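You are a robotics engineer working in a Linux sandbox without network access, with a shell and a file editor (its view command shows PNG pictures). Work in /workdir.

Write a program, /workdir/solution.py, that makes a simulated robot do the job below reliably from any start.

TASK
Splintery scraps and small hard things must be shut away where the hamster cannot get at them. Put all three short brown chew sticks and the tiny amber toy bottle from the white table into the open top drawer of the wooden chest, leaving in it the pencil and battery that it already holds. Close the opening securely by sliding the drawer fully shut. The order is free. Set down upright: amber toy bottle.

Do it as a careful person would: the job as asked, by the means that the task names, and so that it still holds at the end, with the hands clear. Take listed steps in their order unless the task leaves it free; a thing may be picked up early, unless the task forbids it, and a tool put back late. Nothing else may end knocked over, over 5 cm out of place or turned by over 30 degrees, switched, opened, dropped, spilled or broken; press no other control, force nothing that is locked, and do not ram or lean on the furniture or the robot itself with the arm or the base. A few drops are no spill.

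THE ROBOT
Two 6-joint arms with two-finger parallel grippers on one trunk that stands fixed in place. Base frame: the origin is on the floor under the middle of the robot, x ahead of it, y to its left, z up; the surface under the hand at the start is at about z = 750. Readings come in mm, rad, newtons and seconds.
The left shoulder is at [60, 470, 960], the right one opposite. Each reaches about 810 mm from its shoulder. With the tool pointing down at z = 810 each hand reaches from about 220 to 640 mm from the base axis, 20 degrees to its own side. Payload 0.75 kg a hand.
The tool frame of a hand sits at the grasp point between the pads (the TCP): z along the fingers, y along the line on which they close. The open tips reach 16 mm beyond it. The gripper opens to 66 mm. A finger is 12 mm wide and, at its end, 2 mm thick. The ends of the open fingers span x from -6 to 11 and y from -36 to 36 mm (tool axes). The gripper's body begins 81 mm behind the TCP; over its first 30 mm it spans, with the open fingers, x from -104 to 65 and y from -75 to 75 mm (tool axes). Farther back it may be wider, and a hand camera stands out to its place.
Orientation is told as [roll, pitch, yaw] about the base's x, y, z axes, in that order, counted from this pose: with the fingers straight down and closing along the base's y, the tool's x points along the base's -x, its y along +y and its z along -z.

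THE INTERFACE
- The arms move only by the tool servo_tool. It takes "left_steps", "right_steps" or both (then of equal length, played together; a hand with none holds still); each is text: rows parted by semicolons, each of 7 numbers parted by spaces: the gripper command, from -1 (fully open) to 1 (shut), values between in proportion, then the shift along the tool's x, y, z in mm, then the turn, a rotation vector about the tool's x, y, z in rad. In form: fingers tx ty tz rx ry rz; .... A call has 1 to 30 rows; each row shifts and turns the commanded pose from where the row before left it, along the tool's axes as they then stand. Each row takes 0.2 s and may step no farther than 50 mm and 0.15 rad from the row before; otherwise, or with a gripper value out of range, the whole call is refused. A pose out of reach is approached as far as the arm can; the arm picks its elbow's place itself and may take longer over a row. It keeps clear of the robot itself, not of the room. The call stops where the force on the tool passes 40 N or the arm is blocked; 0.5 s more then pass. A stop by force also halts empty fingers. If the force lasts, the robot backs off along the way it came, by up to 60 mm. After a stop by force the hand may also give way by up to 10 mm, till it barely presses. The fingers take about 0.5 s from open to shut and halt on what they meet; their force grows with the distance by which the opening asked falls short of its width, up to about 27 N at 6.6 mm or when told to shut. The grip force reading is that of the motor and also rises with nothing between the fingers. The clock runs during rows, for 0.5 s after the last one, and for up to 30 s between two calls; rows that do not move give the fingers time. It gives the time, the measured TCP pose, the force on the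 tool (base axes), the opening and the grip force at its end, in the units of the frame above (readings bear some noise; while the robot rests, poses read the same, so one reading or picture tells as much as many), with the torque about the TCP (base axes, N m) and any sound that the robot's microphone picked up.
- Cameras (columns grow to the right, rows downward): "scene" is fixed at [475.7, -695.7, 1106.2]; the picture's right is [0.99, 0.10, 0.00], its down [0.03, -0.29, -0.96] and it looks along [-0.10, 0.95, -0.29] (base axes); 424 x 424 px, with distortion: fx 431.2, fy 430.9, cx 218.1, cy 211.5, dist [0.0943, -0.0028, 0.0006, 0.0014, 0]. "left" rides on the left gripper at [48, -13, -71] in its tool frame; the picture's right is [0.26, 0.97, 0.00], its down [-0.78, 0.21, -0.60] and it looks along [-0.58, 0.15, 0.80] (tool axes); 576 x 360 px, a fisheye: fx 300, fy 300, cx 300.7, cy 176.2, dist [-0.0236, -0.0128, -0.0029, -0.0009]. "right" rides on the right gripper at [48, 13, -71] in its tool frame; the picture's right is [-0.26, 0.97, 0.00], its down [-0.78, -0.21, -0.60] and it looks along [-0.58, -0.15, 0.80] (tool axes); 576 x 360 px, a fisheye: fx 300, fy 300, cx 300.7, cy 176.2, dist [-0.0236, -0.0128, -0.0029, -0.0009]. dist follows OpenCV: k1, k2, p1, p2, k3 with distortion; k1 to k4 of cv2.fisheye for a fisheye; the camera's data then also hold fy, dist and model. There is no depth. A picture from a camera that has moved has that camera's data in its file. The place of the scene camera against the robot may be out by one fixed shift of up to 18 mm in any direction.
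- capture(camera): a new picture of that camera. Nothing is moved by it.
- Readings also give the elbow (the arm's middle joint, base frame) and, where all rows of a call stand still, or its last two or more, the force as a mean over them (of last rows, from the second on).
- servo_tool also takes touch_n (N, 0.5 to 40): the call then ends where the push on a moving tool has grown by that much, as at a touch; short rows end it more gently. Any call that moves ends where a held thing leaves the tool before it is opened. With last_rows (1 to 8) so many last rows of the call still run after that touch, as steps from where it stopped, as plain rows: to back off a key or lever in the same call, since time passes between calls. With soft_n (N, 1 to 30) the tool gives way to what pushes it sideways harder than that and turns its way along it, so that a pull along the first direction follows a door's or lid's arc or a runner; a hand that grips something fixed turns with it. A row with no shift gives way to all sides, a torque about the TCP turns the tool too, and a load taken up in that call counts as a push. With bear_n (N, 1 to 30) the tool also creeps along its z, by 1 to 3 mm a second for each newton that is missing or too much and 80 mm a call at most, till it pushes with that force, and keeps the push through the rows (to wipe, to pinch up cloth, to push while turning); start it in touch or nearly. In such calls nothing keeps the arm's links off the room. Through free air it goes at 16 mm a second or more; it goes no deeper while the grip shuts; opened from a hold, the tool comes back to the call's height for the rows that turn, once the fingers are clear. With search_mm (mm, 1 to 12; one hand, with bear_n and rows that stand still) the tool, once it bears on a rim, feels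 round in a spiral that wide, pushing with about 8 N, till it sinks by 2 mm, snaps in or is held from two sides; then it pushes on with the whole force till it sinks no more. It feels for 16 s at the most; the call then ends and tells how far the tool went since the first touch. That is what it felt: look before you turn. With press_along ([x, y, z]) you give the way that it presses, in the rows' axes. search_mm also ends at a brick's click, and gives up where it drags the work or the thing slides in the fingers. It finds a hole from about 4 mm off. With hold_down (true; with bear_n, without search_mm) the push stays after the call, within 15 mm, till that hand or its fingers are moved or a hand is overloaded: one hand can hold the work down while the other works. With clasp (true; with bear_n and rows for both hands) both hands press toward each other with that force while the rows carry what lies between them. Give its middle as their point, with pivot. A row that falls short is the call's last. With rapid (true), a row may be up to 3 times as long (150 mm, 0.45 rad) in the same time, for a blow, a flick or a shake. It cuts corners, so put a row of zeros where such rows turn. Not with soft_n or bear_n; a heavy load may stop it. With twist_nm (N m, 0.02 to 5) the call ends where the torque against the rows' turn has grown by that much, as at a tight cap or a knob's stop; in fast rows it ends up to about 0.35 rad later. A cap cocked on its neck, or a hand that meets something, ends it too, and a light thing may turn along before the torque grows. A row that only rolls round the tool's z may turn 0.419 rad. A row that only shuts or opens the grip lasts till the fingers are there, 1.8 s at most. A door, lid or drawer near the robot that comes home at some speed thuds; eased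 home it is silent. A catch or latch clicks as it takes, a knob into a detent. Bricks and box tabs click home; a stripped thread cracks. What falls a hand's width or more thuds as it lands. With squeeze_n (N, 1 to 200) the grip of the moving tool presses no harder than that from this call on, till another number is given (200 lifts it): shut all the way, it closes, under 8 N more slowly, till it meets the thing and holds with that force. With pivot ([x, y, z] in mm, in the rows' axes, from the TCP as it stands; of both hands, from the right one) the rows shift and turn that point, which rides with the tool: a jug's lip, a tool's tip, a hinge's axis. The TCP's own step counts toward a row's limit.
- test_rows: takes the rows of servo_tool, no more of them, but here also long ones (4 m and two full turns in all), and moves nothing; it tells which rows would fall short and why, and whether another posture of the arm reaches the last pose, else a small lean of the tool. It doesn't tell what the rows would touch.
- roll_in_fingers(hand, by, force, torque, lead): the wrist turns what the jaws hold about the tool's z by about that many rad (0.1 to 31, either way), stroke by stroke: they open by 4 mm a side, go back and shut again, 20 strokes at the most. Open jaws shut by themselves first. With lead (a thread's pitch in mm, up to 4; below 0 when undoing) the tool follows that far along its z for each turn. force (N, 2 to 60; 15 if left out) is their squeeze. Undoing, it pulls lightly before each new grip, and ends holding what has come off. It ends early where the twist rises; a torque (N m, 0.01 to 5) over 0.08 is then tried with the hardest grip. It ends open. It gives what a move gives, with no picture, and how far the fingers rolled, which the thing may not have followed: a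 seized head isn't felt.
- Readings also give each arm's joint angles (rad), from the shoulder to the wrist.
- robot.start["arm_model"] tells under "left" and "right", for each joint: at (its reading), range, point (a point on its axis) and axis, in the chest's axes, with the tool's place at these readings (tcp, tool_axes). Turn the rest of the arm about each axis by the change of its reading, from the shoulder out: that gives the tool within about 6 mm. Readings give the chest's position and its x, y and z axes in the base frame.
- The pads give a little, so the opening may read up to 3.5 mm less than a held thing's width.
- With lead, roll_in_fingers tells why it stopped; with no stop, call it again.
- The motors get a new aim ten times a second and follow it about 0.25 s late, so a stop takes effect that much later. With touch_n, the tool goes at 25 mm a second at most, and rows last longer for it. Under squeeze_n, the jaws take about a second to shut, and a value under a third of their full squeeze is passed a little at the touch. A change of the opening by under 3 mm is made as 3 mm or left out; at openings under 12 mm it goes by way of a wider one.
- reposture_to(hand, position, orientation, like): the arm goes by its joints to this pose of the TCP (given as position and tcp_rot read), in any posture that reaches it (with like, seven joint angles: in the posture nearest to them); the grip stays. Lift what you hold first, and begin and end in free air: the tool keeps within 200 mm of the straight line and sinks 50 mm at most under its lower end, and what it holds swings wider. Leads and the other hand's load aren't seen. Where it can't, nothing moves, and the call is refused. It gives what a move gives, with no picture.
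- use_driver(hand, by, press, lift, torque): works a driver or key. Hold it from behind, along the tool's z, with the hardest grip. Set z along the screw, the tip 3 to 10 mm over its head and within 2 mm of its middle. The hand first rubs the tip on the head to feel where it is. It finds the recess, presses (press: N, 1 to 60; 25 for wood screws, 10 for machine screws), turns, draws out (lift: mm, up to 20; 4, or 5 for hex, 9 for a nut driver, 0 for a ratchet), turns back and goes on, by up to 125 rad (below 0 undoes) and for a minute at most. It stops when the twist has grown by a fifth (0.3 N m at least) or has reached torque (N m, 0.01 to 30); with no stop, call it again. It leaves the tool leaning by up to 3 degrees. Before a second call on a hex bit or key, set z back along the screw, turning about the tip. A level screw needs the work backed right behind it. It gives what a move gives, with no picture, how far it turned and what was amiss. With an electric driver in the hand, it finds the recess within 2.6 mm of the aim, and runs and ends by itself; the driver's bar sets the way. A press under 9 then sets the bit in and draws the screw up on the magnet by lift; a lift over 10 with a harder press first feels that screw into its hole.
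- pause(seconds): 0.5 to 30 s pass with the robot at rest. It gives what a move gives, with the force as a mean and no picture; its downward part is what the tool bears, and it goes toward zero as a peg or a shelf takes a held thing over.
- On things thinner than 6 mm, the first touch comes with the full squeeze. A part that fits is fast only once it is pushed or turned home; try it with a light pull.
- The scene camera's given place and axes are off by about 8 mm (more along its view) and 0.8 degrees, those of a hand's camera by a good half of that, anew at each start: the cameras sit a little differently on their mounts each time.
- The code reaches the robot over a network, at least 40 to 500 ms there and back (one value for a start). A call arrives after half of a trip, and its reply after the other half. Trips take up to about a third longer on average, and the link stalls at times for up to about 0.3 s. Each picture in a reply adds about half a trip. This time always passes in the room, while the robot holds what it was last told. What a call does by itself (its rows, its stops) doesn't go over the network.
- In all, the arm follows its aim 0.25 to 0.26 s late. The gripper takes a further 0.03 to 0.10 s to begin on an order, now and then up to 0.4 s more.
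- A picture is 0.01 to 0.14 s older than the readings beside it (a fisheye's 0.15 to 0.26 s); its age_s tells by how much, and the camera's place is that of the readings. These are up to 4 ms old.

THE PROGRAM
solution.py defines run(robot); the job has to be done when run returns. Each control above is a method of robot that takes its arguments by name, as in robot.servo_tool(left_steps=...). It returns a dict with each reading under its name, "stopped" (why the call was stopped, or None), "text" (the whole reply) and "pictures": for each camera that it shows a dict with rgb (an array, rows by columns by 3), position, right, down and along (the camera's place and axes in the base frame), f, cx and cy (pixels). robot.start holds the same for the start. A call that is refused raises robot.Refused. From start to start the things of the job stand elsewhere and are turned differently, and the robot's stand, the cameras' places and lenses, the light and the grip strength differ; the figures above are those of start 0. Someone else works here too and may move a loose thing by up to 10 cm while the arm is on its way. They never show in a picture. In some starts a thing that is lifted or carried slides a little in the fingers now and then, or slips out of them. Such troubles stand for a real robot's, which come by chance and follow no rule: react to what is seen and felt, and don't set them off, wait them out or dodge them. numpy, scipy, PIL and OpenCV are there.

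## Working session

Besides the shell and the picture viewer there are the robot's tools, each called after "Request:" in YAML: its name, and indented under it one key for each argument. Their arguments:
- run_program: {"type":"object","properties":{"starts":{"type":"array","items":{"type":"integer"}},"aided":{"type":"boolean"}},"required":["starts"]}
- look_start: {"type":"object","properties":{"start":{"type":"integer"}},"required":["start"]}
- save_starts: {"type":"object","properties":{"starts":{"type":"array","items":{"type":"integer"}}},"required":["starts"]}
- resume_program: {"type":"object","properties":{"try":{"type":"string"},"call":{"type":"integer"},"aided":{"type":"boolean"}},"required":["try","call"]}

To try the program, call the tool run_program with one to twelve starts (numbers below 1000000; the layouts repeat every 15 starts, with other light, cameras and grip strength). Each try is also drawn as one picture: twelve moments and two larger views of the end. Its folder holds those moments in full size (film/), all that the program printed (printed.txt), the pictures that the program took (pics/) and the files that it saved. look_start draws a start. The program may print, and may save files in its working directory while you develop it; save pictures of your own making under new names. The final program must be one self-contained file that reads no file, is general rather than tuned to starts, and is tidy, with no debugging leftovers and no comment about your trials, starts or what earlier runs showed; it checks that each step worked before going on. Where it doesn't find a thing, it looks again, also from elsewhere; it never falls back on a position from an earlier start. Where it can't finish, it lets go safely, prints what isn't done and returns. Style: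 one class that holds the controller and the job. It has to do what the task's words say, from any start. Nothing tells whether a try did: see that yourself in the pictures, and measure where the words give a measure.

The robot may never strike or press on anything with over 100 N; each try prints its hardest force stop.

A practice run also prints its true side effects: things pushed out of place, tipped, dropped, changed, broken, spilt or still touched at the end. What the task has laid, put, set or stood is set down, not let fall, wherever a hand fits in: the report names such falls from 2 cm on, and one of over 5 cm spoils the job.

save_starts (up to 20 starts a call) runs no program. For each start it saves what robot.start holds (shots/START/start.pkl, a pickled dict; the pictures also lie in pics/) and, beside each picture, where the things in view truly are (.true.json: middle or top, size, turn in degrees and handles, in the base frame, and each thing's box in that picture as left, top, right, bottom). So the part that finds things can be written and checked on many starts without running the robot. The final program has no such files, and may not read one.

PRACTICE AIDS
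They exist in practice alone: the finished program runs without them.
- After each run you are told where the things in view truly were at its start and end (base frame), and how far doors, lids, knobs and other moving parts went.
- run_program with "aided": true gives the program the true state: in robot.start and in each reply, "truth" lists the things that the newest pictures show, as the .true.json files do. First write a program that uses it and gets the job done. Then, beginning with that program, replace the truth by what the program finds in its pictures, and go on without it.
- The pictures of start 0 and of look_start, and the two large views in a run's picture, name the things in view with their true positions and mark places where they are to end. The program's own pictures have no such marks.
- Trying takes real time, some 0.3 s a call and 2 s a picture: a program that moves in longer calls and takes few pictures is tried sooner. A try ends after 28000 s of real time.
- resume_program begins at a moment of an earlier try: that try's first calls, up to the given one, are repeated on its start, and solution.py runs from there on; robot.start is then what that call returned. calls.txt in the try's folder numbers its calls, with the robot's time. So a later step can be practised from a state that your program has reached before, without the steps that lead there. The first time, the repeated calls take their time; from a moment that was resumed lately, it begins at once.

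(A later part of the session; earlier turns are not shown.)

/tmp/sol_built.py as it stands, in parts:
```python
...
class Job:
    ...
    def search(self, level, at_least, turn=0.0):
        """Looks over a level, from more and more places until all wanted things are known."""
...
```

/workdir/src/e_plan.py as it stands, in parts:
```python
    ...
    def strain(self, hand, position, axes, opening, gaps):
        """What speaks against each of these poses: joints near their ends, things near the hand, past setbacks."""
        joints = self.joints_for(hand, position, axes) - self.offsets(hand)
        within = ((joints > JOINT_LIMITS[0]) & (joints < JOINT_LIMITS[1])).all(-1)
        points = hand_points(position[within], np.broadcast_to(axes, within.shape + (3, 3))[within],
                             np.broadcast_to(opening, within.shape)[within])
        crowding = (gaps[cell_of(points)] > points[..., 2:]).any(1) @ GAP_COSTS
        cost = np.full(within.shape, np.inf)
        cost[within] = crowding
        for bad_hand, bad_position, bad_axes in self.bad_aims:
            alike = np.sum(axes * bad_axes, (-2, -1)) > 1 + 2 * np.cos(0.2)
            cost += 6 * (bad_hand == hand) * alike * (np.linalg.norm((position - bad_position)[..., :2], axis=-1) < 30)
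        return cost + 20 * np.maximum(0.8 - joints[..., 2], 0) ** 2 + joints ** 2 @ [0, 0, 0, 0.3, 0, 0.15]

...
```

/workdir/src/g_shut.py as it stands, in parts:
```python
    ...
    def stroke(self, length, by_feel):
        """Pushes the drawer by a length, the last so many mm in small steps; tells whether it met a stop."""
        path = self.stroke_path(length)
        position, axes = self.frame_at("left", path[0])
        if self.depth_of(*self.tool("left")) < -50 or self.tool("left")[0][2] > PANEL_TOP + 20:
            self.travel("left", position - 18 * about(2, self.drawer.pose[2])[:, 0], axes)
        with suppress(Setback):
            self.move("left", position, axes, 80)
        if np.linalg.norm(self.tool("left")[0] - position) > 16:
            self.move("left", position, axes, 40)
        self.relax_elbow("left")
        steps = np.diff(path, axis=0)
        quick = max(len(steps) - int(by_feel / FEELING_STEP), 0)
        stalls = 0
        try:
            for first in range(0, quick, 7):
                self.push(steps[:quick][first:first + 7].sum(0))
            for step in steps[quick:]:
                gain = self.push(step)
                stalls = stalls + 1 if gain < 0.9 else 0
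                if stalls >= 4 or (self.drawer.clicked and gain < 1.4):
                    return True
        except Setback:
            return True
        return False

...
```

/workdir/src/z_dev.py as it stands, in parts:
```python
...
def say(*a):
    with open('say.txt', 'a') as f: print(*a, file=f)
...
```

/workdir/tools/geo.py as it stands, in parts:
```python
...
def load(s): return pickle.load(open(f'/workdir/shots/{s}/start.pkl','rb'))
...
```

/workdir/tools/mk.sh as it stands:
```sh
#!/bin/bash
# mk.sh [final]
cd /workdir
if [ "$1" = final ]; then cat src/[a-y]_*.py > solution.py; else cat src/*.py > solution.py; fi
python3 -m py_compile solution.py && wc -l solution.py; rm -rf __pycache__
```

```bash
cd /workdir; for s in 2 12; do grep -v '   \.' runs/018_start$s/say.txt | grep -A24 'EXP dropped' | cut -c1-150; echo; done; grep -B12 -A14 'did not get' runs/018_start8/say.txt | cut -c1-160; grep plan runs/018_start8/say.txt | tail -8
```

```text
EXP dropped
SETBACK experiment: slipped
#138 t218 look right [ 348. -197.  987.] st12[ 1.9 -0.8] st9[ 2.7 -0.3] st6[4.2 0.8] / 3
#141 t222 look right [ 248. -184.  992.] st13[ 2.4 -0.9] / 3
#144 t227 look right [ 458. -200.  994.] st7[3.7 1.2] / 3
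#147 t232 look right [ 322. -316.  992.] st10[2.4 0.3] / 3
#152 t238 look right [ 210. -317.  992.] st14[ 2.  -0.8] / 3
#157 t245 look right [ 470. -333.  991.] / 3
#161 t252 look left [ 386.  281. 1040.] fd1[-0.6  2.8] / 4
plan fallen bottle drawer [513.4 280.8] left>table pitch 5 skew 9 roll 0 cost 11.3 [300. -40.] 345.0
#164 t259 look left [458. 250. 952.] fd2[-3.1  3.8] / 4
plan fallen bottle drawer [510.9 281.8] left>table pitch 25 skew 9 roll 0 cost 9.3 [420. -60.] 285.0
#174 t274 touch left 2.8 err [ 1.7 -2.1  2.8] F [-5.5, 2.6, 7.3]
#175 t276 fingers left 0 11.6 13.7
#190 t296 touch left 3.5 err [-1.3 -1.6  3.6] F [-12.0, 17.3, 4.9]
#198 t306 look left [350.  25. 917.] ft2[1.1 1. ] / 4
plan fallen bottle table [419.1 -60. ] right>table pitch 45 skew 0 roll 0 cost 3.8 [ 320. -240.] -135.0
#203 t320 look right [ 403. -117.  899.] st11[1.4 1.3] ft3[0.8 0.8] / 4
plan fallen bottle table [418.8 -60.2] right>table pitch 45 skew 0 roll 0 cost 3.8 [ 300. -260.] -135.0
#214 t338 touch right 1.8 err [1.1 2.6 1.8] F [0.2, -0.6, 3.2]
#215 t340 fingers right 0 11.0 14.7
#229 t358 touch right 7.1 err [1.  2.3 7.1] F [1.2, 1.4, 8.0]
#235 t367 look right [ 251. -280.  903.] st15[0.5 0.7] bt2[2.1 0.1] / 4
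plan bottle table [ 300.1 -259.9] right>table pitch 0 skew 0 roll 0 cost 3.9 [280. -60.] -120.0
#238 t372 look right [ 253. -280.  902.] st16[0.3 0.7] bt3[2.2 0.3] / 4

EXP dropped
SETBACK experiment: slipped
#91 t131 look right [ 330. -279.  991.] st8[ 3.5 -0.3] st8[ 4.6 -0.1] st3[5.3 0.8] / 3
#94 t135 look right [ 229. -268.  995.] st9[ 3.9 -0.1] / 3
#97 t139 look right [ 466. -265.  992.] st9[4.1 0.4] st4[4.5 1.1] / 3
#100 t143 look right [ 298. -388.  994.] st10[ 3.7 -0.3] / 3
#105 t148 look right [ 204. -372.  992.] st10[ 4.2 -0.1] / 3
#110 t155 look right [ 458. -408.  992.] st11[ 4. -0.] / 3
#114 t162 look left [ 378.  200. 1055.] fd1[0.7 0.9] / 4
plan fallen bottle drawer [459.7  36.9] left>table pitch 35 skew 0 roll 0 cost 14.4 [ 340. -160.] 315.0
#118 t170 look left [474. 149. 962.] / 4
#122 t175 look left [416. 138. 989.] / 4
#125 t180 look left [ 491.  149. 1030.] st11[ 3.  -0.7] fd2[1.7 0.5] / 4
plan fallen bottle drawer [460.7  36.5] left>table pitch 35 skew 0 roll 0 cost 14.4 [ 340. -160.] 315.0
#136 t195 touch left 4.5 err [ 1.1 -0.7  4.4] F [-16.1, 13.1, 7.7]
#137 t197 fingers left 0 11.5 13.9
#152 t214 touch left 4.3 err [ 3.5 -1.2  4.2] F [2.6, -7.3, 5.2]
#160 t223 look left [229. -50. 931.] ft2[ 3.8 -1.2] / 4
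plan fallen bottle table [ 343.8 -162.2] right>table pitch 45 skew 0 roll 0 cost 3.9 [ 300. -380.] -150.0
#165 t238 look right [ 368. -218.  901.] ft3[ 2.8 -0. ] / 4
plan fallen bottle table [ 342.8 -161. ] right>table pitch 45 skew 0 roll 0 cost 3.9 [ 300. -380.] -150.0
#179 t254 touch right 0.0 err [2.5 0.7 0. ] F [-2.2, -2.8, 9.3]
#180 t256 fingers right 0 11.5 13.1
#197 t275 touch right 1.6 err [2.1 1.  1.6] F [-2.6, -1.0, 23.1]
#205 t284 look right [ 230. -390.  903.] bt2[ 2.9 -2. ] / 4

   . #61 t104 r [ 439. -312.  772.] err [-0.3  0.  -0.8] [0.1 0.1 0. ] F [-1.5, -1.1, 4.7]
   . #62 t105 r [ 439. -312.  769.] err [ 0.2  0.3 -0. ] [-0.1 -0.1 -0.1] F [-1.3, -1.3, 8.0]
   . #63 t105 r [ 439. -312.  766.] err [0.2 0.  2.4] [ 0.   0.  -0.1] F [-3.8, -3.6, 12.3]
   . #64 t106 r [ 440. -312.  766.] err [ 0.2 -0.1  2.3] [ 0.  -0.1 -0.1] F [-5.6, -3.4, 16.4]
   . #65 t107 r [ 440. -312.  772.] err [-0.   0.  -3.9] [0. 0. 0.] F [-5.1, -3.2, 10.2]
#65 t107 touch right 1.6 err [0.4 0.6 1.7] F [-5.1, -3.2, 10.2]
#77 t117 fingers right 0 11.4 13.7
   . #78 t118 r [ 441. -311.  821.] err [ 0.6 -0.5  0.6] [-0.2 -0.1 -0.5] F [0.0, 0.0, -9.0]
   . #79 t120 r [ 442. -312.  922.] err [-1.1  0.5  0.6] [0.1 0.  0.3] F [0.7, 1.1, -8.6]
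   . #80 t122 r [420.   3. 922.] err [-37.3 -62.8 -15. ] [ 0.1 -0.9 -0.7] F [-15.4, -23.7, -2.2]
   . #81 t123 r [420.   3. 922.] err [-40.9 -62.8 -15.5] [-0.3  0.3  0.6] F [-13.6, -23.5, -1.4]
   . #82 t124 r [420.   3. 867.] err [-35.1 -52.1  -1.8] [ 1.  -0.9 -0.1] F [10.9, 18.5, 15.2]
SETBACK the right hand did not get where it was sent
   . #83 t126 r [385. -49. 915.] err [ -6.7  -8.2 -16.2] [-1.2  0.9  0.2] F [11.2, 18.4, -4.0]
   . #84 t127 r [378. -57. 907.] err [-1.8 -2.  -2.4] [-0.3  0.4 -0. ] F [1.0, 1.9, -7.5]
   . #85 t129 r [ 439. -313.  907.] err [2.7 2.4 7.8] [ 0.5 -1.  -0.1] F [15.9, 6.7, -1.2]
   . #86 t130 r [ 439. -313.  827.] err [-0.2 -2.   3.7] [ 0.6 -0.5 -0.5] F [1.1, 1.5, 6.3]
   . #87 t132 r [ 439. -313.  799.] err [-0.5  0.9  0.8] [ 0.  -0.3  0.3] F [2.1, 0.1, 6.0]
   . #88 t132 r [ 439. -312.  785.] err [-0.6 -0.5 -0.5] [-0.3  0.3 -0.1] F [2.7, -0.5, 5.5]
   . #89 t133 r [ 438. -312.  782.] err [-0.5 -0.1 -1.1] [-0.   0.2 -0.1] F [-0.4, -0.2, 6.1]
   . #90 t134 r [ 438. -312.  778.] err [-0.4 -0.3  0.1] [-0.   0.1  0. ] F [-3.1, -2.1, 5.6]
   . #91 t135 r [ 437. -313.  776.] err [0.2 0.4 0.1] [-0.  -0.   0.1] F [-1.8, -1.3, 5.4]
   . #92 t136 r [ 438. -312.  773.] err [0.2 0.3 0.7] [ 0.  -0.1 -0.1] F [-0.5, -1.0, 6.6]
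   . #93 t136 r [ 438. -312.  771.] err [-0.1 -0.2 -0.1] [0.  0.1 0. ] F [-1.2, -0.6, 6.3]
   . #94 t137 r [ 438. -312.  769.] err [0.4 0.2 1. ] [ 0.  -0.2 -0. ] F [-2.0, -1.9, 9.8]
   . #95 t138 r [ 438. -312.  767.] err [0.2 0.1 2.4] [-0.   0.   0.1] F [-10.1, -4.4, 13.6]
   . #96 t139 r [ 438. -312.  767.] err [0.7 0.4 1.6] [ 0.2 -0.4 -0.1] F [-8.5, -4.6, 15.7]
plan stick table [ 446.6 -241.5] right>drawer pitch 25 skew 0 roll 0 cost 6.4 [460.  60.] 75.0
plan stick table [ 341.1 -305.5] right>drawer pitch 15 skew 0 roll 0 cost 10.6 [420.  60.] -120.0
plan stick table [ 340.4 -305.1] right>drawer pitch 15 skew 0 roll 0 cost 9.6 [420.  60.] -120.0
plan stick table [ 624.  -204.1] right>drawer pitch 15 skew 7 roll 5 cost 49.8 [380.  40.] -90.0
plan stick drawer [422.4  63.4] left>drawer pitch -15 skew 0 roll 0 cost 5.7 [420. 180.] 135.0
plan stick drawer [419.   64.9] left>drawer pitch 0 skew 0 roll 0 cost 5.9 [420. 180.] 315.0
plan stick table [ 622.3 -202.5] right>drawer pitch 15 skew 7 roll 5 cost 12.8 [420.  60.] -120.0
plan stick table [ 620.9 -202.1] right>drawer pitch 15 skew 7 roll 10 cost 11.7 [420.  60.] -120.0
```

```bash
cd /workdir; sed -i 's/(self.drawer.clicked and gain < 1.4)/(self.drawer.clicked and gain < 1.9)/' src/g_shut.py; grep -v '   \.' runs/016_start61/say.txt | cut -c1-170 | sed -n '1,200p' | grep -v -E 'stroke|fingers' | head -75
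```

```text
#4 t6 look left [ 184.   44. 1133.] st1[ 357.6 -171.9] / 1
drawer [390. 158.] -2.0 391.0 0.41
#7 t12 look left [ 345.  116. 1115.] st1[ 522.6 -211.7] bt1[ 521.5 -149.7] / 3
#10 t16 look left [ 336.  144. 1105.] st2[ 346.7 -188.3] / 3
#13 t20 look left [ 387.  165. 1110.] st2[ 524.7 -222.5] ft1[ 527.2 -169.4] / 3
drawer [372. 150.] -0.5 349.0 0.46
#16 t26 look left [ 391.  226. 1040.] / 3
#19 t31 look left [ 393.  138. 1043.] / 3
#22 t35 look left [ 462.  187. 1038.] / 3
#26 t44 look right [ 336. -267.  997.] st3[ 351.6 -184.1] st3[ 528.9 -216.9] bt1[ 526.8 -154. ] / 3
#29 t49 look right [ 219. -252.  990.] st4[ 351.5 -178.5] st1[ 369.1 -130. ] bt2[ 525.3 -148.1] / 4
#32 t54 look right [ 312. -145.  996.] st2[ 368.8 -130.3] st4[ 526.9 -210.5] bt3[ 525.  -148.2] / 4
#35 t58 look right [ 337. -210.  955.] st3[ 368.5 -130.1] bt4[ 524.8 -148.1] / 4
#38 t63 look right [ 369. -268.  991.] st5[ 351.3 -178.5] st4[ 368.6 -130.3] / 4
#42 t74 look left [372.  53. 994.] st6[ 350.9 -178.8] st5[ 368.1 -130.7] bt5[ 524.7 -148. ] / 4
#46 t80 look left [240. -55. 960.] st7[ 351.  -179.8] st6[ 368.2 -131.8] bt6[ 524.7 -149.1] / 4
#49 t84 look left [261. -32. 994.] st8[ 351.  -180.1] st7[ 368.1 -132. ] st5[ 526.9 -211.7] bt7[ 524.9 -149.2] / 4
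drawer [372. 156.] 0.0 343.0 0.47
errors [ 0.9  0.3 -0.1 -2.  -1.4 -0.5] [-0.1  0.2  0.2 -0.5 -2.5 -0. ] [True, True]
plan bottle table [ 524.9 -149.2] right>table pitch 5 skew -80 roll 0 cost 5.7 [ 280. -140.] 15.0
#53 t102 look right [ 498. -205.  901.] st8[ 367.7 -132.2] bt8[ 524.7 -149.6] / 4
plan bottle table [ 524.7 -149.6] right>table pitch 5 skew -80 roll 0 cost 5.8 [ 280. -140.] 0.0
#65 t117 touch right 1.6 err [ 0.7 -1.6  1.5] F [-2.2, -0.6, 8.5]
#92 t150 touch right 3.5 err [1.5 0.4 3.4] F [-2.9, -5.8, 10.2]
#100 t161 look right [ 233. -123.  903.] st9[ 350.6 -179.6] st9[ 367.6 -131.7] bt2[ 282.1 -140.6] / 4
plan bottle table [ 282.1 -140.6] left>drawer pitch 20 skew -80 roll 0 cost 3.0 [500.  60.] 90.0
#106 t176 look left [247. -41. 913.] st10[ 350.9 -179.5] bt3[ 281.8 -140.1] / 4
plan bottle table [ 281.8 -140.1] left>drawer pitch 20 skew -80 roll 0 cost 2.9 [500.  60.] 90.0
#118 t193 touch left 1.6 err [0.1 1.7 1.5] F [-4.0, 9.6, 10.0]
#141 t222 touch left 4.5 err [-0.7 -1.7  4.5] F [-6.3, 5.2, 3.8]
#147 t229 look left [474. 166. 952.] / 4
#150 t234 look left [429. 134. 982.] bd2[497.5  57.1] / 4
plan stick table [ 367.7 -131.4] right>table pitch 0 skew 0 roll 0 cost 9.4 [ 280. -160.] 105.0
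#155 t246 look right [ 306. -133.  903.] st10[ 367.7 -131.5] / 4
plan stick table [ 367.7 -131.5] right>table pitch 0 skew 0 roll 0 cost 9.4 [ 280. -160.] 105.0
#165 t261 touch right 1.1 err [2.2 0.2 1. ] F [0.0, -0.5, 10.8]
#182 t284 touch right 1.0 err [1.6 1.4 1. ] F [-0.1, 0.5, 13.4]
#189 t294 look right [ 281. -240.  907.] st2[ 281.5 -161.2] st11[ 350.6 -179.5] / 4
plan stick table [ 281.5 -161.2] left>drawer pitch 30 skew 0 roll 0 cost 3.7 [480. 120.] 60.0
#195 t309 look left [265. -36. 909.] st3[ 281.5 -161. ] / 4
plan stick table [ 281.5 -161. ] left>drawer pitch 30 skew 0 roll 0 cost 3.7 [480. 120.] 60.0
#206 t326 touch left 1.5 err [1.9 1.1 1.4] F [-0.4, -1.3, 2.4]
#221 t348 touch left 2.1 err [-0.4  0.4  2.1] F [3.6, -1.4, 6.0]
#227 t355 look left [493. 189. 954.] sd2[477.3 118.5] bd3[497.3  57.5] / 4
plan stick table [ 350.6 -179.4] left>drawer pitch 40 skew -7 roll -14 cost 9.8 [460. 180.] 60.0
#232 t364 look left [253. -67. 908.] st12[ 350.7 -179.4] / 4
plan stick table [ 350.7 -179.4] left>drawer pitch 40 skew -14 roll -5 cost 7.1 [460. 180.] 60.0
#244 t383 touch left 1.6 err [ 1.9 -0.8  1.6] F [-8.1, 24.1, 5.0]
#259 t404 touch left 3.4 err [ 0.1 -0.6  3.3] F [-3.8, 1.9, 6.4]
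#267 t415 look left [501. 252. 950.] sd2[458.9 180.7] sd3[477.2 118.3] bd4[497.2  57.4] / 4
plan stick table [ 526.1 -211. ] right>table pitch 0 skew 0 roll 0 cost 12.4 [ 300. -160.] 105.0
#271 t426 look right [ 462. -230.  894.] st6[ 525.4 -210.8] / 4
plan stick table [ 525.4 -210.8] right>table pitch 0 skew 0 roll 0 cost 8.4 [ 300. -160.] 105.0
#282 t442 touch right 0.3 err [ 1.7 -0.5  0.2] F [-7.1, -3.3, 10.4]
#297 t462 touch right 1.1 err [-2.2  1.3  1.1] F [-0.1, -0.3, 10.8]
#304 t471 look right [ 301. -225.  907.] st2[ 297.  -160.2] / 4
plan stick table [ 297.  -160.2] left>drawer pitch 30 skew 0 roll 0 cost 4.7 [600. 200.] 150.0
#309 t486 look left [281. -35. 909.] st3[ 297.  -160.1] / 4
plan stick table [ 297.  -160.1] left>drawer pitch 30 skew 0 roll 0 cost 4.7 [600. 200.] 150.0
#323 t505 touch left 1.5 err [0.4 1.3 1.5] F [-2.0, 3.4, 4.4]
#339 t529 touch left 3.0 err [ 1.  -3.2  2.8] F [6.2, -2.9, 5.7]
#345 t536 look left [515. 225. 956.] sd2[603.8 195.5] fd1[497.1  47.3] / 4
plan fallen bottle drawer [497.1  47.3] left>table pitch 25 skew 0 roll 0 cost 10.1 [ 300. -140.] 300.0
#348 t543 look left [482. 151. 947.] / 4
#351 t548 look left [430. 130. 978.] sd4[477.  118.9] sd3[603.1 195.1] bd1[496.6  57.3] / 4
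#355 t554 look left [ 391.  235. 1045.] sd3[458.9 181. ] sd4[603.  194.9] / 4
#358 t558 look left [ 393.  143. 1042.] sd4[458.9 180.9] sd5[477.2 118.8] bd2[496.8  56.8] / 4
   !! 412 None [('heard', 'click')]
#416 t649 end sd[477.2 118.8] sd[458.9 180.9] sd[603.1 194.8] bd[496.8  56.8]
```

```bash
cd /workdir/tools; cat > t27.py <<'EOF'
# were things ever taken from somewhere else than where they started or were put?
import re,glob,os,json,sys,numpy as np
def truth(s):
    T=set()
    for k in range(s%15,60,15):
      for f in glob.glob(f'/workdir/shots/{k}/pics/*.true.json'):
        d=json.load(open(f)); d=d if isinstance(d,list) else d.get('things',d)
        for t in d:
            if t['name'] in('chew stick','amber toy bottle'): T.add(tuple(t['centre'][:2]))
    return [np.array(t) for t in T]
for d in sorted(glob.glob('/workdir/runs/%s_*'%sys.argv[1])):
    if not os.path.exists(d+'/say.txt'): continue
    s=int(d.split('start')[1]); T=truth(s); out=[]; last=None
    for l in open(d+'/say.txt'):
        m=re.match(r'plan .*? (table|drawer) \[\s*(\S+)\s+(\S+)\s*\].*\[\s*(\S+)\s+(\S+)\s*\]',l)
        if m: last=np.array(m.groups()[1:],float)
        if re.search(r'fingers \w+ 0 [1-9]',l) and last is not None:
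            out.append(int(min(np.linalg.norm(last[:2]-t) for t in T))); T.append(last[2:])
    print(os.path.basename(d),out)
EOF
python3 t27.py '01[3-6]'
```

```text
013_start2 [2, 3, 1, 0, 1, 0, 2, 4]
013_start3 [0, 2, 2, 2, 0, 3, 2]
013_start5 [10, 9, 9, 10]
013_start7 [5, 7, 2, 6, 2, 8, 0]
013_start8 [7, 7, 5, 10]
013_start9 [4, 3, 4, 4]
015_start16 [9, 6, 8, 2, 8, 8, 1]
015_start19 [0, 10, 2, 1, 1, 3]
015_start20 [10, 10, 10, 10]
015_start21 [3, 13, 2, 4, 3, 6, 5, 3]
015_start22 [4, 5, 1, 5, 1, 7, 2]
015_start23 [7, 6, 6, 9]
016_start60 [5, 2, 4, 3, 5, 4, 1, 8]
016_start61 [9, 1, 7, 1, 7, 7, 3]
016_start68 [6, 5, 3, 8]
016_start70 [6, 5, 1, 6, 6, 3]
016_start73 [1, 2, 1, 1, 1, 1, 1, 1]
016_start74 [6, 1, 8, 2, 8, 0, 7]
```

```bash
cd /workdir; sed -i 's/return cost + 20 \* np.maximum(0.8 - joints/return cost + 30 * np.maximum(0.8 - joints/' src/e_plan.py; awk 'length>120{print FILENAME": "FNR": "length}' src/[a-y]*.py; tools/mk.sh; rm -f runs/008*/log.pkl runs/009*/log.pkl; du -sh runs; df -h . | tail -1
```

```text
src/c_see.py: 49: 121
src/c_see.py: 140: 124
src/c_see.py: 142: 121
src/c_see.py: 173: 121
src/c_see.py: 176: 121
src/c_see.py: 191: 123
src/c_see.py: 311: 121
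src/f_job.py: 48: 121
1244 solution.py
681M	runs
/dev/vda        252G  2.3G   79G   3% /
```

Request:
run_program:
  starts: [75,76,77,78,79,80,81,82,84]

```text
start 75: the program ran to its end; ended at 569 s after 410 calls; force stops 0; side effects: none; picture: runs/019_start75/film.png
truly, at the start (base frame, mm): chew stick middle [430.0, -114.0, 755.0], turned 5.0 degrees; top right craft chest drawer inside top [623.0, 256.0, 790.0], turned -90.0 degrees; chew stick middle [577.0, -101.0, 755.0], turned 3.0 degrees; chew stick middle [567.0, -25.0, 755.0], turned 151.0 degrees; amber toy bottle middle [483.0, -168.0, 766.0], turned -9.0 degrees; top right craft chest drawer middle [569.0, 256.0, 805.0], slid to 340.0 (shut 0.0, open 343.0); pencil middle [594.0, 259.0, 794.0], turned -73.0 degrees; aa battery middle [695.0, 244.0, 797.0], turned -70.0 degrees; feed bowl middle [610.0, -260.0, 767.0], turned -90.0 degrees; teaspoon middle [630.0, -170.0, 757.0], turned 5.0 degrees; bamboo feeding tongs middle [621.0, -340.0, 754.0], turned -90.0 degrees
truly, at the end (base frame, mm): chew stick middle [858.0, 275.0, 796.0], turned 149.0 degrees; chew stick middle [1000.0, 300.0, 796.0], turned 164.0 degrees; chew stick middle [859.0, 338.0, 796.0], turned -60.0 degrees; amber toy bottle middle [876.0, 199.0, 807.0], turned 45.0 degrees; top right craft chest drawer middle [909.0, 256.0, 805.0], slid to -0.0 (shut 0.0, open 343.0); carrot cube middle [577.0, -482.0, 767.0], turned 73.0 degrees; apple piece middle [573.0, -403.0, 767.0], turned 72.0 degrees; food pellet middle [575.0, -530.0, 768.0], turned -87.0 degrees; apple piece middle [608.0, -462.0, 767.0], turned -84.0 degrees; broccoli floret middle [608.0, -539.0, 768.0], turned -59.0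 degrees; food pellet middle [616.0, -507.0, 768.0], turned -34.0 degrees; wooden board middle [615.0, -470.0, 756.0], turned -88.0 degrees; bamboo feeding tongs middle [621.0, -340.0, 754.0], turned -90.0 degrees; carrot mini sushi middle [585.0, -654.0, 765.0], turned -56.0 degrees
truly, parts that move: top right craft chest drawer slides from 0 (shut) to 343 (open) mm: 340 at the start, -0 to 340 on the way, -0 at the end; tongs arm turns from 0 (shut) to 8 (open) degrees: -0 at the start, -0 to -0 on the way, -0 at the end; kitchen scale tare button slides from 0 (shut) to 2 (open) mm: -0 at the start, -0 to -0 on the way, -0 at the end; second right craft chest drawer slides from 0 (shut) to 343 (open) mm: 0 at the start, 0 to 0 on the way, 0 at the end; desk lamp switch slides from 0 (shut) to 2 (open) mm: -0 at the start, -0 to -0 on the way, -0 at the end; third right craft chest drawer slides from 0 (shut) to 343 (open) mm: 0 at the start, 0 to 0 on the way, 0 at the end; top left craft chest drawer slides from 0 (shut) to 343 (open) mm: 0 at the start, 0 to 0 on the way, 0 at the end; second left craft chest drawer slides from 0 (shut) to 343 (open) mm: 0 at the start, 0 to 0 on the way, 0 at the end
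Done: everything is in the drawer, and it is shut.

start 76: the program ran to its end; ended at 639 s after 463 calls; force stops 1, the hardest at 48 N; side effects: none; picture: runs/019_start76/film.png
truly, at the start (base frame, mm): chew stick middle [360.0, -130.0, 755.0], turned 0.0 degrees; top right craft chest drawer inside top [573.0, 156.0, 790.0], turned -90.0 degrees; chew stick middle [343.0, -178.0, 755.0], turned 148.0 degrees; chew stick middle [518.0, -209.0, 755.0], turned -143.0 degrees; amber toy bottle middle [516.0, -147.0, 766.0], turned -143.0 degrees; top right craft chest drawer middle [519.0, 156.0, 805.0], slid to 340.0 (shut 0.0, open 343.0); pencil middle [544.0, 159.0, 794.0], turned -73.0 degrees; aa battery middle [645.0, 144.0, 797.0], turned -70.0 degrees; teaspoon middle [580.0, -270.0, 757.0], turned 5.0 degrees; feed bowl middle [560.0, -360.0, 767.0], turned -90.0 degrees
truly, at the end (base frame, mm): chew stick middle [811.0, 158.0, 796.0], turned 60.0 degrees; chew stick middle [939.0, 197.0, 796.0], turned -30.0 degrees; chew stick middle [875.0, 55.0, 796.0], turned -45.0 degrees; amber toy bottle middle [812.0, 78.0, 807.0], turned 98.0 degrees; top right craft chest drawer middle [859.0, 156.0, 805.0], slid to 0.0 (shut 0.0, open 343.0); apple piece middle [523.0, -503.0, 767.0], turned 72.0 degrees; carrot cube middle [527.0, -582.0, 767.0], turned 73.0 degrees; bamboo feeding tongs middle [571.0, -440.0, 754.0], turned -90.0 degrees; food pellet middle [525.0, -630.0, 768.0], turned -87.0 degrees; apple piece middle [558.0, -562.0, 767.0], turned -84.0 degrees; feed bowl middle [560.0, -360.0, 767.0], turned -90.0 degrees; tongs arm middle [572.0, -429.0, 754.0], turned to -0.0 degrees (shut 0.0, open 8.0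); wooden board middle [565.0, -570.0, 756.0], turned -88.0 degrees; food pellet middle [566.0, -607.0, 768.0], turned -34.0 degrees; broccoli floret middle [558.0, -639.0, 768.0], turned -59.0 degrees; carrot cube middle [606.0, -536.0, 768.0], turned -55.0 degrees
truly, parts that move: top right craft chest drawer slides from 0 (shut) to 343 (open) mm: 340 at the start, -0 to 340 on the way, 0 at the end; tongs arm turns from 0 (shut) to 8 (open) degrees: -0 at the start, -0 to -0 on the way, -0 at the end; kitchen scale tare button slides from 0 (shut) to 2 (open) mm: -0 at the start, -0 to -0 on the way, -0 at the end; second right craft chest drawer slides from 0 (shut) to 343 (open) mm: 0 at the start, 0 to 0 on the way, 0 at the end; third right craft chest drawer slides from 0 (shut) to 343 (open) mm: 0 at the start, 0 to 0 on the way, 0 at the end; desk lamp switch slides from 0 (shut) to 2 (open) mm: -0 at the start, -0 to -0 on the way, -0 at the end; top left craft chest drawer slides from 0 (shut) to 343 (open) mm: 0 at the start, 0 to 0 on the way, 0 at the end; second left craft chest drawer slides from 0 (shut) to 343 (open) mm: 0 at the start, 0 to 0 on the way, 0 at the end
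Done: everything is in the drawer, and it is shut.

start 77: the program ran to its end; ended at 446 s after 280 calls; force stops 0; side effects: none; picture: runs/019_start77/film.png
truly, at the start (base frame, mm): chew stick middle [334.0, -120.0, 755.0], turned -123.0 degrees; top right craft chest drawer inside top [573.0, 256.0, 790.0], turned -90.0 degrees; chew stick middle [507.0, -82.0, 755.0], turned 130.0 degrees; chew stick middle [624.0, -64.0, 755.0], turned 129.0 degrees; amber toy bottle middle [378.0, -111.0, 766.0], turned -147.0 degrees; top right craft chest drawer middle [519.0, 256.0, 805.0], slid to 340.0 (shut 0.0, open 343.0); pencil middle [544.0, 259.0, 794.0], turned -73.0 degrees; teaspoon middle [580.0, -170.0, 757.0], turned 5.0 degrees; feed bowl middle [560.0, -260.0, 767.0], turned -90.0 degrees
truly, at the end (base frame, mm): chew stick middle [827.0, 194.0, 796.0], turned -32.0 degrees; chew stick middle [507.0, -82.0, 755.0], turned 130.0 degrees; chew stick middle [624.0, -64.0, 755.0], turned 129.0 degrees; amber toy bottle middle [378.0, -111.0, 766.0], turned -147.0 degrees; top right craft chest drawer middle [858.0, 256.0, 805.0], slid to 0.7 (shut 0.0, open 343.0); carrot cube middle [527.0, -482.0, 767.0], turned 73.0 degrees; food pellet middle [525.0, -530.0, 768.0], turned -87.0 degrees; apple piece middle [523.0, -403.0, 767.0], turned 72.0 degrees; apple piece middle [558.0, -462.0, 767.0], turned -84.0 degrees; food pellet middle [566.0, -507.0, 768.0], turned -34.0 degrees; broccoli floret middle [558.0, -539.0, 768.0], turned -59.0 degrees; wooden board middle [565.0, -470.0, 756.0], turned -88.0 degrees; bamboo feeding tongs middle [571.0, -340.0, 754.0], turned -90.0 degrees; carrot mini sushi middle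 [535.0, -654.0, 765.0], turned -56.0 degrees; food pellet middle [604.0, -477.0, 768.0], turned 71.0 degrees; carrot cube middle [606.0, -436.0, 768.0], turned -55.0 degrees
truly, parts that move: top right craft chest drawer slides from 0 (shut) to 343 (open) mm: 340 at the start, 0.7 to 340 on the way, 0.7 at the end; tongs arm turns from 0 (shut) to 8 (open) degrees: -0 at the start, -0 to -0 on the way, -0 at the end; kitchen scale tare button slides from 0 (shut) to 2 (open) mm: -0 at the start, -0 to -0 on the way, -0 at the end; second right craft chest drawer slides from 0 (shut) to 343 (open) mm: 0 at the start, 0 to 0 on the way, 0 at the end; top left craft chest drawer slides from 0 (shut) to 343 (open) mm: 0 at the start, 0 to 0 on the way, 0 at the end; third right craft chest drawer slides from 0 (shut) to 343 (open) mm: 0 at the start, 0 to 0 on the way, 0 at the end
Done: everything is in the drawer, and it is shut.

start 78: the program ran to its end; ended at 793 s after 472 calls; force stops 0; side effects: none; picture: runs/019_start78/film.png
truly, at the start (base frame, mm): chew stick middle [300.0, -10.0, 755.0], turned -179.0 degrees; top right craft chest drawer inside top [573.0, 256.0, 790.0], turned -90.0 degrees; chew stick middle [401.0, -133.0, 755.0], turned -146.0 degrees; chew stick middle [577.0, -93.0, 755.0], turned -134.0 degrees; amber toy bottle middle [478.0, -9.0, 766.0], turned -114.0 degrees; top right craft chest drawer middle [519.0, 256.0, 805.0], slid to 340.0 (shut 0.0, open 343.0); pencil middle [544.0, 259.0, 794.0], turned -73.0 degrees; teaspoon middle [580.0, -170.0, 757.0], turned 5.0 degrees; feed bowl middle [560.0, -260.0, 767.0], turned -90.0 degrees; aa battery middle [645.0, 244.0, 797.0], turned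 -70.0 degrees; bamboo feeding tongs middle [571.0, -340.0, 754.0], turned -90.0 degrees; tongs arm middle [572.0, -329.0, 754.0], turned to -0.0 degrees (shut 0.0, open 8.0); kitchen scale tare button middle [674.0, -255.0, 769.0], slid to -0.0 (shut 0.0, open 2.0); apple piece middle [523.0, -403.0, 767.0], turned 72.0 degrees
truly, at the end (base frame, mm): chew stick middle [821.0, 200.0, 796.0], turned 151.0 degrees; chew stick middle [922.0, 338.0, 796.0], turned 59.0 degrees; chew stick middle [846.0, 241.0, 796.0], turned -45.0 degrees; amber toy bottle middle [824.0, 297.0, 807.0], turned -5.0 degrees; top right craft chest drawer middle [859.0, 256.0, 805.0], slid to -0.0 (shut 0.0, open 343.0); carrot cube middle [527.0, -482.0, 767.0], turned 73.0 degrees; food pellet middle [525.0, -530.0, 768.0], turned -87.0 degrees; apple piece middle [523.0, -403.0, 767.0], turned 72.0 degrees; apple piece middle [558.0, -462.0, 767.0], turned -84.0 degrees; food pellet middle [566.0, -507.0, 768.0], turned -34.0 degrees; broccoli floret middle [558.0, -539.0, 768.0], turned -59.0 degrees; wooden board middle [565.0, -470.0, 756.0], turned -88.0 degrees; carrot mini sushi middle [535.0, -654.0, 765.0], turned -56.0 degrees; bamboo feeding tongs middle [571.0, -340.0, 754.0], turned -90.0 degrees; food pellet middle [604.0, -477.0, 768.0], turned 71.0 degrees; carrot cube middle [606.0, -436.0, 768.0], turned -55.0 degrees
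truly, parts that move: top right craft chest drawer slides from 0 (shut) to 343 (open) mm: 340 at the start, -0 to 340.6 on the way, -0 at the end; tongs arm turns from 0 (shut) to 8 (open) degrees: -0 at the start, -0 to -0 on the way, -0 at the end; kitchen scale tare button slides from 0 (shut) to 2 (open) mm: -0 at the start, -0 to -0 on the way, -0 at the end; second right craft chest drawer slides from 0 (shut) to 343 (open) mm: 0 at the start, 0 to 0 on the way, 0 at the end; third right craft chest drawer slides from 0 (shut) to 343 (open) mm: 0 at the start, 0 to 0 on the way, 0 at the end; top left craft chest drawer slides from 0 (shut) to 343 (open) mm: 0 at the start, 0 to 0 on the way, 0 at the end; second left craft chest drawer slides from 0 (shut) to 343 (open) mm: 0 at the start, 0 to 0 on the way, 0 at the end
Done: everything is in the drawer, and it is shut.

start 79: the program ran to its end; ended at 606 s after 416 calls; force stops 0; side effects: none; picture: runs/019_start79/film.png
truly, at the start (base frame, mm): chew stick middle [362.0, -126.0, 755.0], turned 148.0 degrees; top right craft chest drawer inside top [573.0, 256.0, 790.0], turned -90.0 degrees; chew stick middle [346.0, -29.0, 755.0], turned 163.0 degrees; chew stick middle [451.0, -95.0, 755.0], turned -115.0 degrees; amber toy bottle middle [523.0, -87.0, 766.0], turned 46.0 degrees; top right craft chest drawer middle [519.0, 256.0, 805.0], slid to 340.0 (shut 0.0, open 343.0); pencil middle [544.0, 259.0, 794.0], turned -73.0 degrees; feed bowl middle [560.0, -260.0, 767.0], turned -90.0 degrees; aa battery middle [645.0, 244.0, 797.0], turned -70.0 degrees; teaspoon middle [580.0, -170.0, 757.0], turned 5.0 degrees; bamboo feeding tongs middle [571.0, -340.0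, 754.0], turned -90.0 degrees; tongs arm middle [572.0, -329.0, 754.0], turned to -0.0 degrees (shut 0.0, open 8.0); apple piece middle [523.0, -403.0, 767.0], turned 72.0 degrees; kitchen scale tare button middle [674.0, -255.0, 769.0], slid to -0.0 (shut 0.0, open 2.0)
truly, at the end (base frame, mm): chew stick middle [804.0, 330.0, 796.0], turned -75.0 degrees; chew stick middle [800.0, 272.0, 796.0], turned -30.0 degrees; chew stick middle [923.0, 329.0, 796.0], turned -76.0 degrees; amber toy bottle middle [823.0, 191.0, 807.0], turned 135.0 degrees; top right craft chest drawer middle [859.0, 256.0, 805.0], slid to 0.0 (shut 0.0, open 343.0); carrot cube middle [527.0, -482.0, 767.0], turned 73.0 degrees; food pellet middle [525.0, -530.0, 768.0], turned -87.0 degrees; apple piece middle [523.0, -403.0, 767.0], turned 72.0 degrees; apple piece middle [558.0, -462.0, 767.0], turned -84.0 degrees; food pellet middle [566.0, -507.0, 768.0], turned -34.0 degrees; broccoli floret middle [558.0, -539.0, 768.0], turned -59.0 degrees; wooden board middle [565.0, -470.0, 756.0], turned -88.0 degrees; bamboo feeding tongs middle [571.0, -340.0, 754.0], turned -90.0 degrees; carrot mini sushi middle [535.0, -654.0, 765.0], turned -56.0 degrees; food pellet middle [604.0, -477.0, 768.0], turned 71.0 degrees; carrot cube middle [606.0, -436.0, 768.0], turned -55.0 degrees
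truly, parts that move: top right craft chest drawer slides from 0 (shut) to 343 (open) mm: 340 at the start, -0 to 340.2 on the way, 0 at the end; tongs arm turns from 0 (shut) to 8 (open) degrees: -0 at the start, -0 to -0 on the way, -0 at the end; kitchen scale tare button slides from 0 (shut) to 2 (open) mm: -0 at the start, -0 to -0 on the way, -0 at the end; second right craft chest drawer slides from 0 (shut) to 343 (open) mm: 0 at the start, 0 to 0 on the way, 0 at the end; third right craft chest drawer slides from 0 (shut) to 343 (open) mm: 0 at the start, 0 to 0 on the way, 0 at the end; top left craft chest drawer slides from 0 (shut) to 343 (open) mm: 0 at the start, 0 to 0 on the way, 0 at the end; second left craft chest drawer slides from 0 (shut) to 343 (open) mm: 0 at the start, 0 to 0 on the way, 0 at the end
Setback: stopped in row 1 (left hand): the held thing left the tool; the commanded pose is now the measured one
Done: everything is in the drawer, and it is shut.

start 80: the program ran to its end; ended at 403 s after 302 calls; force stops 0; side effects: none; picture: runs/019_start80/film.png
truly, at the start (base frame, mm): chew stick middle [266.0, -300.0, 755.0], turned 77.0 degrees; top right craft chest drawer inside top [473.0, 56.0, 790.0], turned -90.0 degrees; chew stick middle [377.0, -275.0, 755.0], turned -121.0 degrees; chew stick middle [595.0, -282.0, 755.0], turned 175.0 degrees; amber toy bottle middle [336.0, -389.0, 766.0], turned 80.0 degrees; top right craft chest drawer middle [419.0, 56.0, 805.0], slid to 340.0 (shut 0.0, open 343.0); pencil middle [444.0, 59.0, 794.0], turned -73.0 degrees; aa battery middle [545.0, 44.0, 797.0], turned -70.0 degrees; teaspoon middle [480.0, -370.0, 757.0], turned 5.0 degrees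; feed bowl middle [460.0, -460.0, 767.0], turned -90.0 degrees; kitchen scale tare button middle [574.0, -455.0, 769.0], slid to -0.0 (shut 0.0, open 2.0); tongs arm middle [472.0, -529.0, 754.0], turned to -0.0 degrees (shut 0.0, open 8.0); bamboo feeding tongs middle [471.0, -540.0, 754.0], turned -90.0 degrees; kitchen scale middle [660.0, -400.0, 759.0], turned -90.0 degrees; pumpkin seed middle [507.0, -592.0, 763.0], turned -6.0 degrees; apple piece middle [423.0, -603.0, 767.0], turned 72.0 degrees
truly, at the end (base frame, mm): chew stick middle [693.0, 36.0, 796.0], turned 119.0 degrees; chew stick middle [739.0, 79.0, 796.0], turned -91.0 degrees; chew stick middle [833.0, 73.0, 796.0], turned -121.0 degrees; amber toy bottle middle [736.0, -24.0, 807.0], turned 157.0 degrees; top right craft chest drawer middle [759.0, 56.0, 805.0], slid to 0.0 (shut 0.0, open 343.0); feed bowl middle [460.0, -460.0, 767.0], turned -90.0 degrees; apple piece middle [423.0, -603.0, 767.0], turned 72.0 degrees; bamboo feeding tongs middle [471.0, -540.0, 754.0], turned -90.0 degrees; tongs arm middle [472.0, -529.0, 754.0], turned to -0.0 degrees (shut 0.0, open 8.0); teaspoon middle [480.0, -370.0, 757.0], turned 5.0 degrees; carrot cube middle [506.0, -636.0, 768.0], turned -55.0 degrees; wooden board middle [465.0, -670.0, 756.0], turned -88.0 degrees; kitchen scale tare button middle [574.0, -455.0, 769.0], slid to -0.0 (shut 0.0, open 2.0); food pellet middle [425.0, -730.0, 768.0], turned -87.0 degrees; food pellet middle [504.0, -677.0, 768.0], turned 71.0 degrees; blue mini plate middle [592.0, -598.0, 756.0], turned -57.0 degrees
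truly, parts that move: top right craft chest drawer slides from 0 (shut) to 343 (open) mm: 340 at the start, -0 to 340 on the way, 0 at the end; kitchen scale tare button slides from 0 (shut) to 2 (open) mm: -0 at the start, -0 to -0 on the way, -0 at the end; tongs arm turns from 0 (shut) to 8 (open) degrees: -0 at the start, -0 to -0 on the way, -0 at the end; second right craft chest drawer slides from 0 (shut) to 343 (open) mm: 0 at the start, 0 to 0 on the way, 0 at the end; third right craft chest drawer slides from 0 (shut) to 343 (open) mm: 0 at the start, 0 to 0 on the way, 0 at the end; top left craft chest drawer slides from 0 (shut) to 343 (open) mm: 0 at the start, 0 to 0 on the way, 0 at the end; desk lamp switch slides from 0 (shut) to 2 (open) mm: -0 at the start, -0 to -0 on the way, -0 at the end
Done: everything is in the drawer, and it is shut.

start 81: the program ran to its end; ended at 762 s after 462 calls; force stops 0; side effects: none; picture: runs/019_start81/film.png
truly, at the start (base frame, mm): chew stick middle [281.0, -181.0, 755.0], turned 177.0 degrees; top right craft chest drawer inside top [573.0, 206.0, 790.0], turned -90.0 degrees; chew stick middle [456.0, -157.0, 755.0], turned 161.0 degrees; chew stick middle [550.0, -113.0, 755.0], turned -68.0 degrees; amber toy bottle middle [476.0, -227.0, 766.0], turned 1.0 degrees; top right craft chest drawer middle [519.0, 206.0, 805.0], slid to 340.0 (shut 0.0, open 343.0); pencil middle [544.0, 209.0, 794.0], turned -73.0 degrees; aa battery middle [645.0, 194.0, 797.0], turned -70.0 degrees; teaspoon middle [580.0, -220.0, 757.0], turned 5.0 degrees; feed bowl middle [560.0, -310.0, 767.0], turned -90.0 degrees
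truly, at the end (base frame, mm): chew stick middle [819.0, 192.0, 796.0], turned -105.0 degrees; chew stick middle [802.0, 253.0, 796.0], turned -136.0 degrees; chew stick middle [940.0, 253.0, 796.0], turned -16.0 degrees; amber toy bottle middle [817.0, 114.0, 807.0], turned 11.0 degrees; top right craft chest drawer middle [859.0, 206.0, 805.0], slid to 0.0 (shut 0.0, open 343.0); apple piece middle [523.0, -453.0, 767.0], turned 72.0 degrees; carrot cube middle [527.0, -532.0, 767.0], turned 73.0 degrees; food pellet middle [525.0, -580.0, 768.0], turned -87.0 degrees; apple piece middle [558.0, -512.0, 767.0], turned -84.0 degrees; bamboo feeding tongs middle [571.0, -390.0, 754.0], turned -90.0 degrees; food pellet middle [566.0, -557.0, 768.0], turned -34.0 degrees; wooden board middle [565.0, -520.0, 756.0], turned -88.0 degrees; broccoli floret middle [558.0, -589.0, 768.0], turned -59.0 degrees; tongs arm middle [572.0, -379.0, 754.0], turned to -0.0 degrees (shut 0.0, open 8.0); feed bowl middle [560.0, -310.0, 767.0], turned -90.0 degrees; carrot cube middle [606.0, -486.0, 768.0], turned -55.0 degrees
truly, parts that move: top right craft chest drawer slides from 0 (shut) to 343 (open) mm: 340 at the start, -0 to 340 on the way, 0 at the end; tongs arm turns from 0 (shut) to 8 (open) degrees: -0 at the start, -0 to -0 on the way, -0 at the end; kitchen scale tare button slides from 0 (shut) to 2 (open) mm: -0 at the start, -0 to -0 on the way, -0 at the end; second right craft chest drawer slides from 0 (shut) to 343 (open) mm: 0 at the start, 0 to 0 on the way, 0 at the end; third right craft chest drawer slides from 0 (shut) to 343 (open) mm: 0 at the start, 0 to 0 on the way, 0 at the end; desk lamp switch slides from 0 (shut) to 2 (open) mm: -0 at the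 start, -0 to -0 on the way, -0 at the end; top left craft chest drawer slides from 0 (shut) to 343 (open) mm: 0 at the start, 0 to 0 on the way, 0 at the end; second left craft chest drawer slides from 0 (shut) to 343 (open) mm: 0 at the start, 0 to 0 on the way, 0 at the end
Done: everything is in the drawer, and it is shut.

start 82: the program ran to its end; ended at 544 s after 403 calls; force stops 0; side effects: none; picture: runs/019_start82/film.png
truly, at the start (base frame, mm): chew stick middle [444.0, -116.0, 755.0], turned -168.0 degrees; top right craft chest drawer inside top [573.0, 256.0, 790.0], turned -90.0 degrees; chew stick middle [600.0, -68.0, 755.0], turned -44.0 degrees; chew stick middle [492.0, -70.0, 755.0], turned -170.0 degrees; amber toy bottle middle [321.0, -55.0, 766.0], turned 84.0 degrees; top right craft chest drawer middle [519.0, 256.0, 805.0], slid to 340.0 (shut 0.0, open 343.0); pencil middle [544.0, 259.0, 794.0], turned -73.0 degrees; aa battery middle [645.0, 244.0, 797.0], turned -70.0 degrees; teaspoon middle [580.0, -170.0, 757.0], turned 5.0 degrees; feed bowl middle [560.0, -260.0, 767.0], turned -90.0 degrees; bamboo feeding tongs middle [571.0, -340.0, 754.0], turned -90.0 degrees; tongs arm middle [572.0, -329.0, 754.0], turned to -0.0 degrees (shut 0.0, open 8.0)
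truly, at the end (base frame, mm): chew stick middle [803.0, 311.0, 796.0], turned -136.0 degrees; chew stick middle [923.0, 330.0, 796.0], turned 119.0 degrees; chew stick middle [821.0, 249.0, 796.0], turned -106.0 degrees; amber toy bottle middle [841.0, 192.0, 807.0], turned 96.0 degrees; top right craft chest drawer middle [859.0, 256.0, 805.0], slid to 0.0 (shut 0.0, open 343.0); carrot cube middle [527.0, -482.0, 767.0], turned 73.0 degrees; food pellet middle [525.0, -530.0, 768.0], turned -87.0 degrees; apple piece middle [523.0, -403.0, 767.0], turned 72.0 degrees; apple piece middle [558.0, -462.0, 767.0], turned -84.0 degrees; broccoli floret middle [558.0, -539.0, 768.0], turned -59.0 degrees; food pellet middle [566.0, -507.0, 768.0], turned -34.0 degrees; wooden board middle [565.0, -470.0, 756.0], turned -88.0 degrees; carrot mini sushi middle [535.0, -654.0, 765.0], turned -56.0 degrees; bamboo feeding tongs middle [571.0, -340.0, 754.0], turned -90.0 degrees; food pellet middle [604.0, -476.0, 768.0], turned 71.0 degrees; carrot cube middle [606.0, -436.0, 768.0], turned -55.0 degrees
truly, parts that move: top right craft chest drawer slides from 0 (shut) to 343 (open) mm: 340 at the start, -0 to 340 on the way, 0 at the end; tongs arm turns from 0 (shut) to 8 (open) degrees: -0 at the start, -0 to -0 on the way, -0 at the end; kitchen scale tare button slides from 0 (shut) to 2 (open) mm: -0 at the start, -0 to -0 on the way, -0 at the end; second right craft chest drawer slides from 0 (shut) to 343 (open) mm: 0 at the start, 0 to 0 on the way, 0 at the end; desk lamp switch slides from 0 (shut) to 2 (open) mm: -0 at the start, -0 to -0 on the way, -0 at the end; top left craft chest drawer slides from 0 (shut) to 343 (open) mm: 0 at the start, 0 to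 0 on the way, 0 at the end; third right craft chest drawer slides from 0 (shut) to 343 (open) mm: 0 at the start, 0 to 0 on the way, 0 at the end; second left craft chest drawer slides from 0 (shut) to 343 (open) mm: 0 at the start, 0 to 0 on the way, 0 at the end
Done: everything is in the drawer, and it is shut.

start 84: the program ran to its end; ended at 366 s after 276 calls; force stops 0; side effects: none; picture: runs/019_start84/film.png
truly, at the start (base frame, mm): chew stick middle [306.0, 131.0, 755.0], turned 8.0 degrees; top right craft chest drawer inside top [623.0, 506.0, 790.0], turned -90.0 degrees; chew stick middle [479.0, 114.0, 755.0], turned 3.0 degrees; chew stick middle [536.0, 162.0, 755.0], turned -21.0 degrees; amber toy bottle middle [442.0, 35.0, 766.0], turned -116.0 degrees; top right craft chest drawer middle [569.0, 506.0, 805.0], slid to 340.0 (shut 0.0, open 343.0); pencil middle [594.0, 509.0, 794.0], turned -73.0 degrees; feed bowl middle [610.0, -10.0, 767.0], turned -90.0 degrees; apple piece middle [573.0, -153.0, 767.0], turned 72.0 degrees; bamboo feeding tongs middle [621.0, -90.0, 754.0], turned -90.0 degrees; tongs arm middle [622.0, -79.0, 754.0], turned to -0.0 degrees (shut 0.0, open 8.0); carrot cube middle [577.0, -232.0, 767.0], turned 73.0 degrees; teaspoon middle [630.0, 80.0, 757.0], turned 5.0 degrees; apple piece middle [608.0, -212.0, 767.0], turned -84.0 degrees; aa battery middle [695.0, 494.0, 797.0], turned -70.0 degrees; wooden board middle [615.0, -220.0, 756.0], turned -88.0 degrees
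truly, at the end (base frame, mm): chew stick middle [854.0, 545.0, 796.0], turned -29.0 degrees; chew stick middle [916.0, 425.0, 796.0], turned -88.0 degrees; chew stick middle [976.0, 581.0, 796.0], turned 60.0 degrees; amber toy bottle middle [877.0, 461.0, 807.0], turned -65.0 degrees; top right craft chest drawer middle [909.0, 506.0, 805.0], slid to 0.0 (shut 0.0, open 343.0); mini sushi roll middle [582.0, -468.0, 765.0], turned -69.0 degrees; egg mini sushi middle [582.0, -436.0, 765.0], turned -105.0 degrees; carrot cube middle [584.0, -503.0, 765.0], turned -93.0 degrees; carrot mini sushi middle [585.0, -404.0, 765.0], turned -56.0 degrees; mini sushi roll middle [612.0, -481.0, 765.0], turned -114.0 degrees; egg mini sushi middle [613.0, -449.0, 765.0], turned -96.0 degrees; carrot mini sushi middle [610.0, -417.0, 765.0], turned -101.0 degrees; carrot cube middle [612.0, -510.0, 765.0], turned -109.0 degrees; food tray middle [612.0, -458.0, 761.0], turned -90.0 degrees; cucumber slice middle [637.0, -470.0, 762.0], turned -111.0 degrees; broccoli floret middle [637.0, -505.0, 766.0], turned -98.0 degrees
truly, parts that move: top right craft chest drawer slides from 0 (shut) to 343 (open) mm: 340 at the start, -0 to 340 on the way, 0 at the end; tongs arm turns from 0 (shut) to 8 (open) degrees: -0 at the start, -0 to -0 on the way, -0 at the end; second right craft chest drawer slides from 0 (shut) to 343 (open) mm: 0 at the start, 0 to 0 on the way, 0 at the end; kitchen scale tare button slides from 0 (shut) to 2 (open) mm: -0 at the start, -0 to -0 on the way, -0 at the end; third right craft chest drawer slides from 0 (shut) to 343 (open) mm: 0 at the start, 0 to 0 on the way, 0 at the end; top left craft chest drawer slides from 0 (shut) to 343 (open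) mm: 0 at the start, 0 to 0 on the way, 0 at the end; second left craft chest drawer slides from 0 (shut) to 343 (open) mm: 0 at the start, 0 to 0 on the way, 0 at the end; desk lamp switch slides from 0 (shut) to 2 (open) mm: -0 at the start, -0 to -0 on the way, -0 at the end
Done: everything is in the drawer, and it is shut.
```

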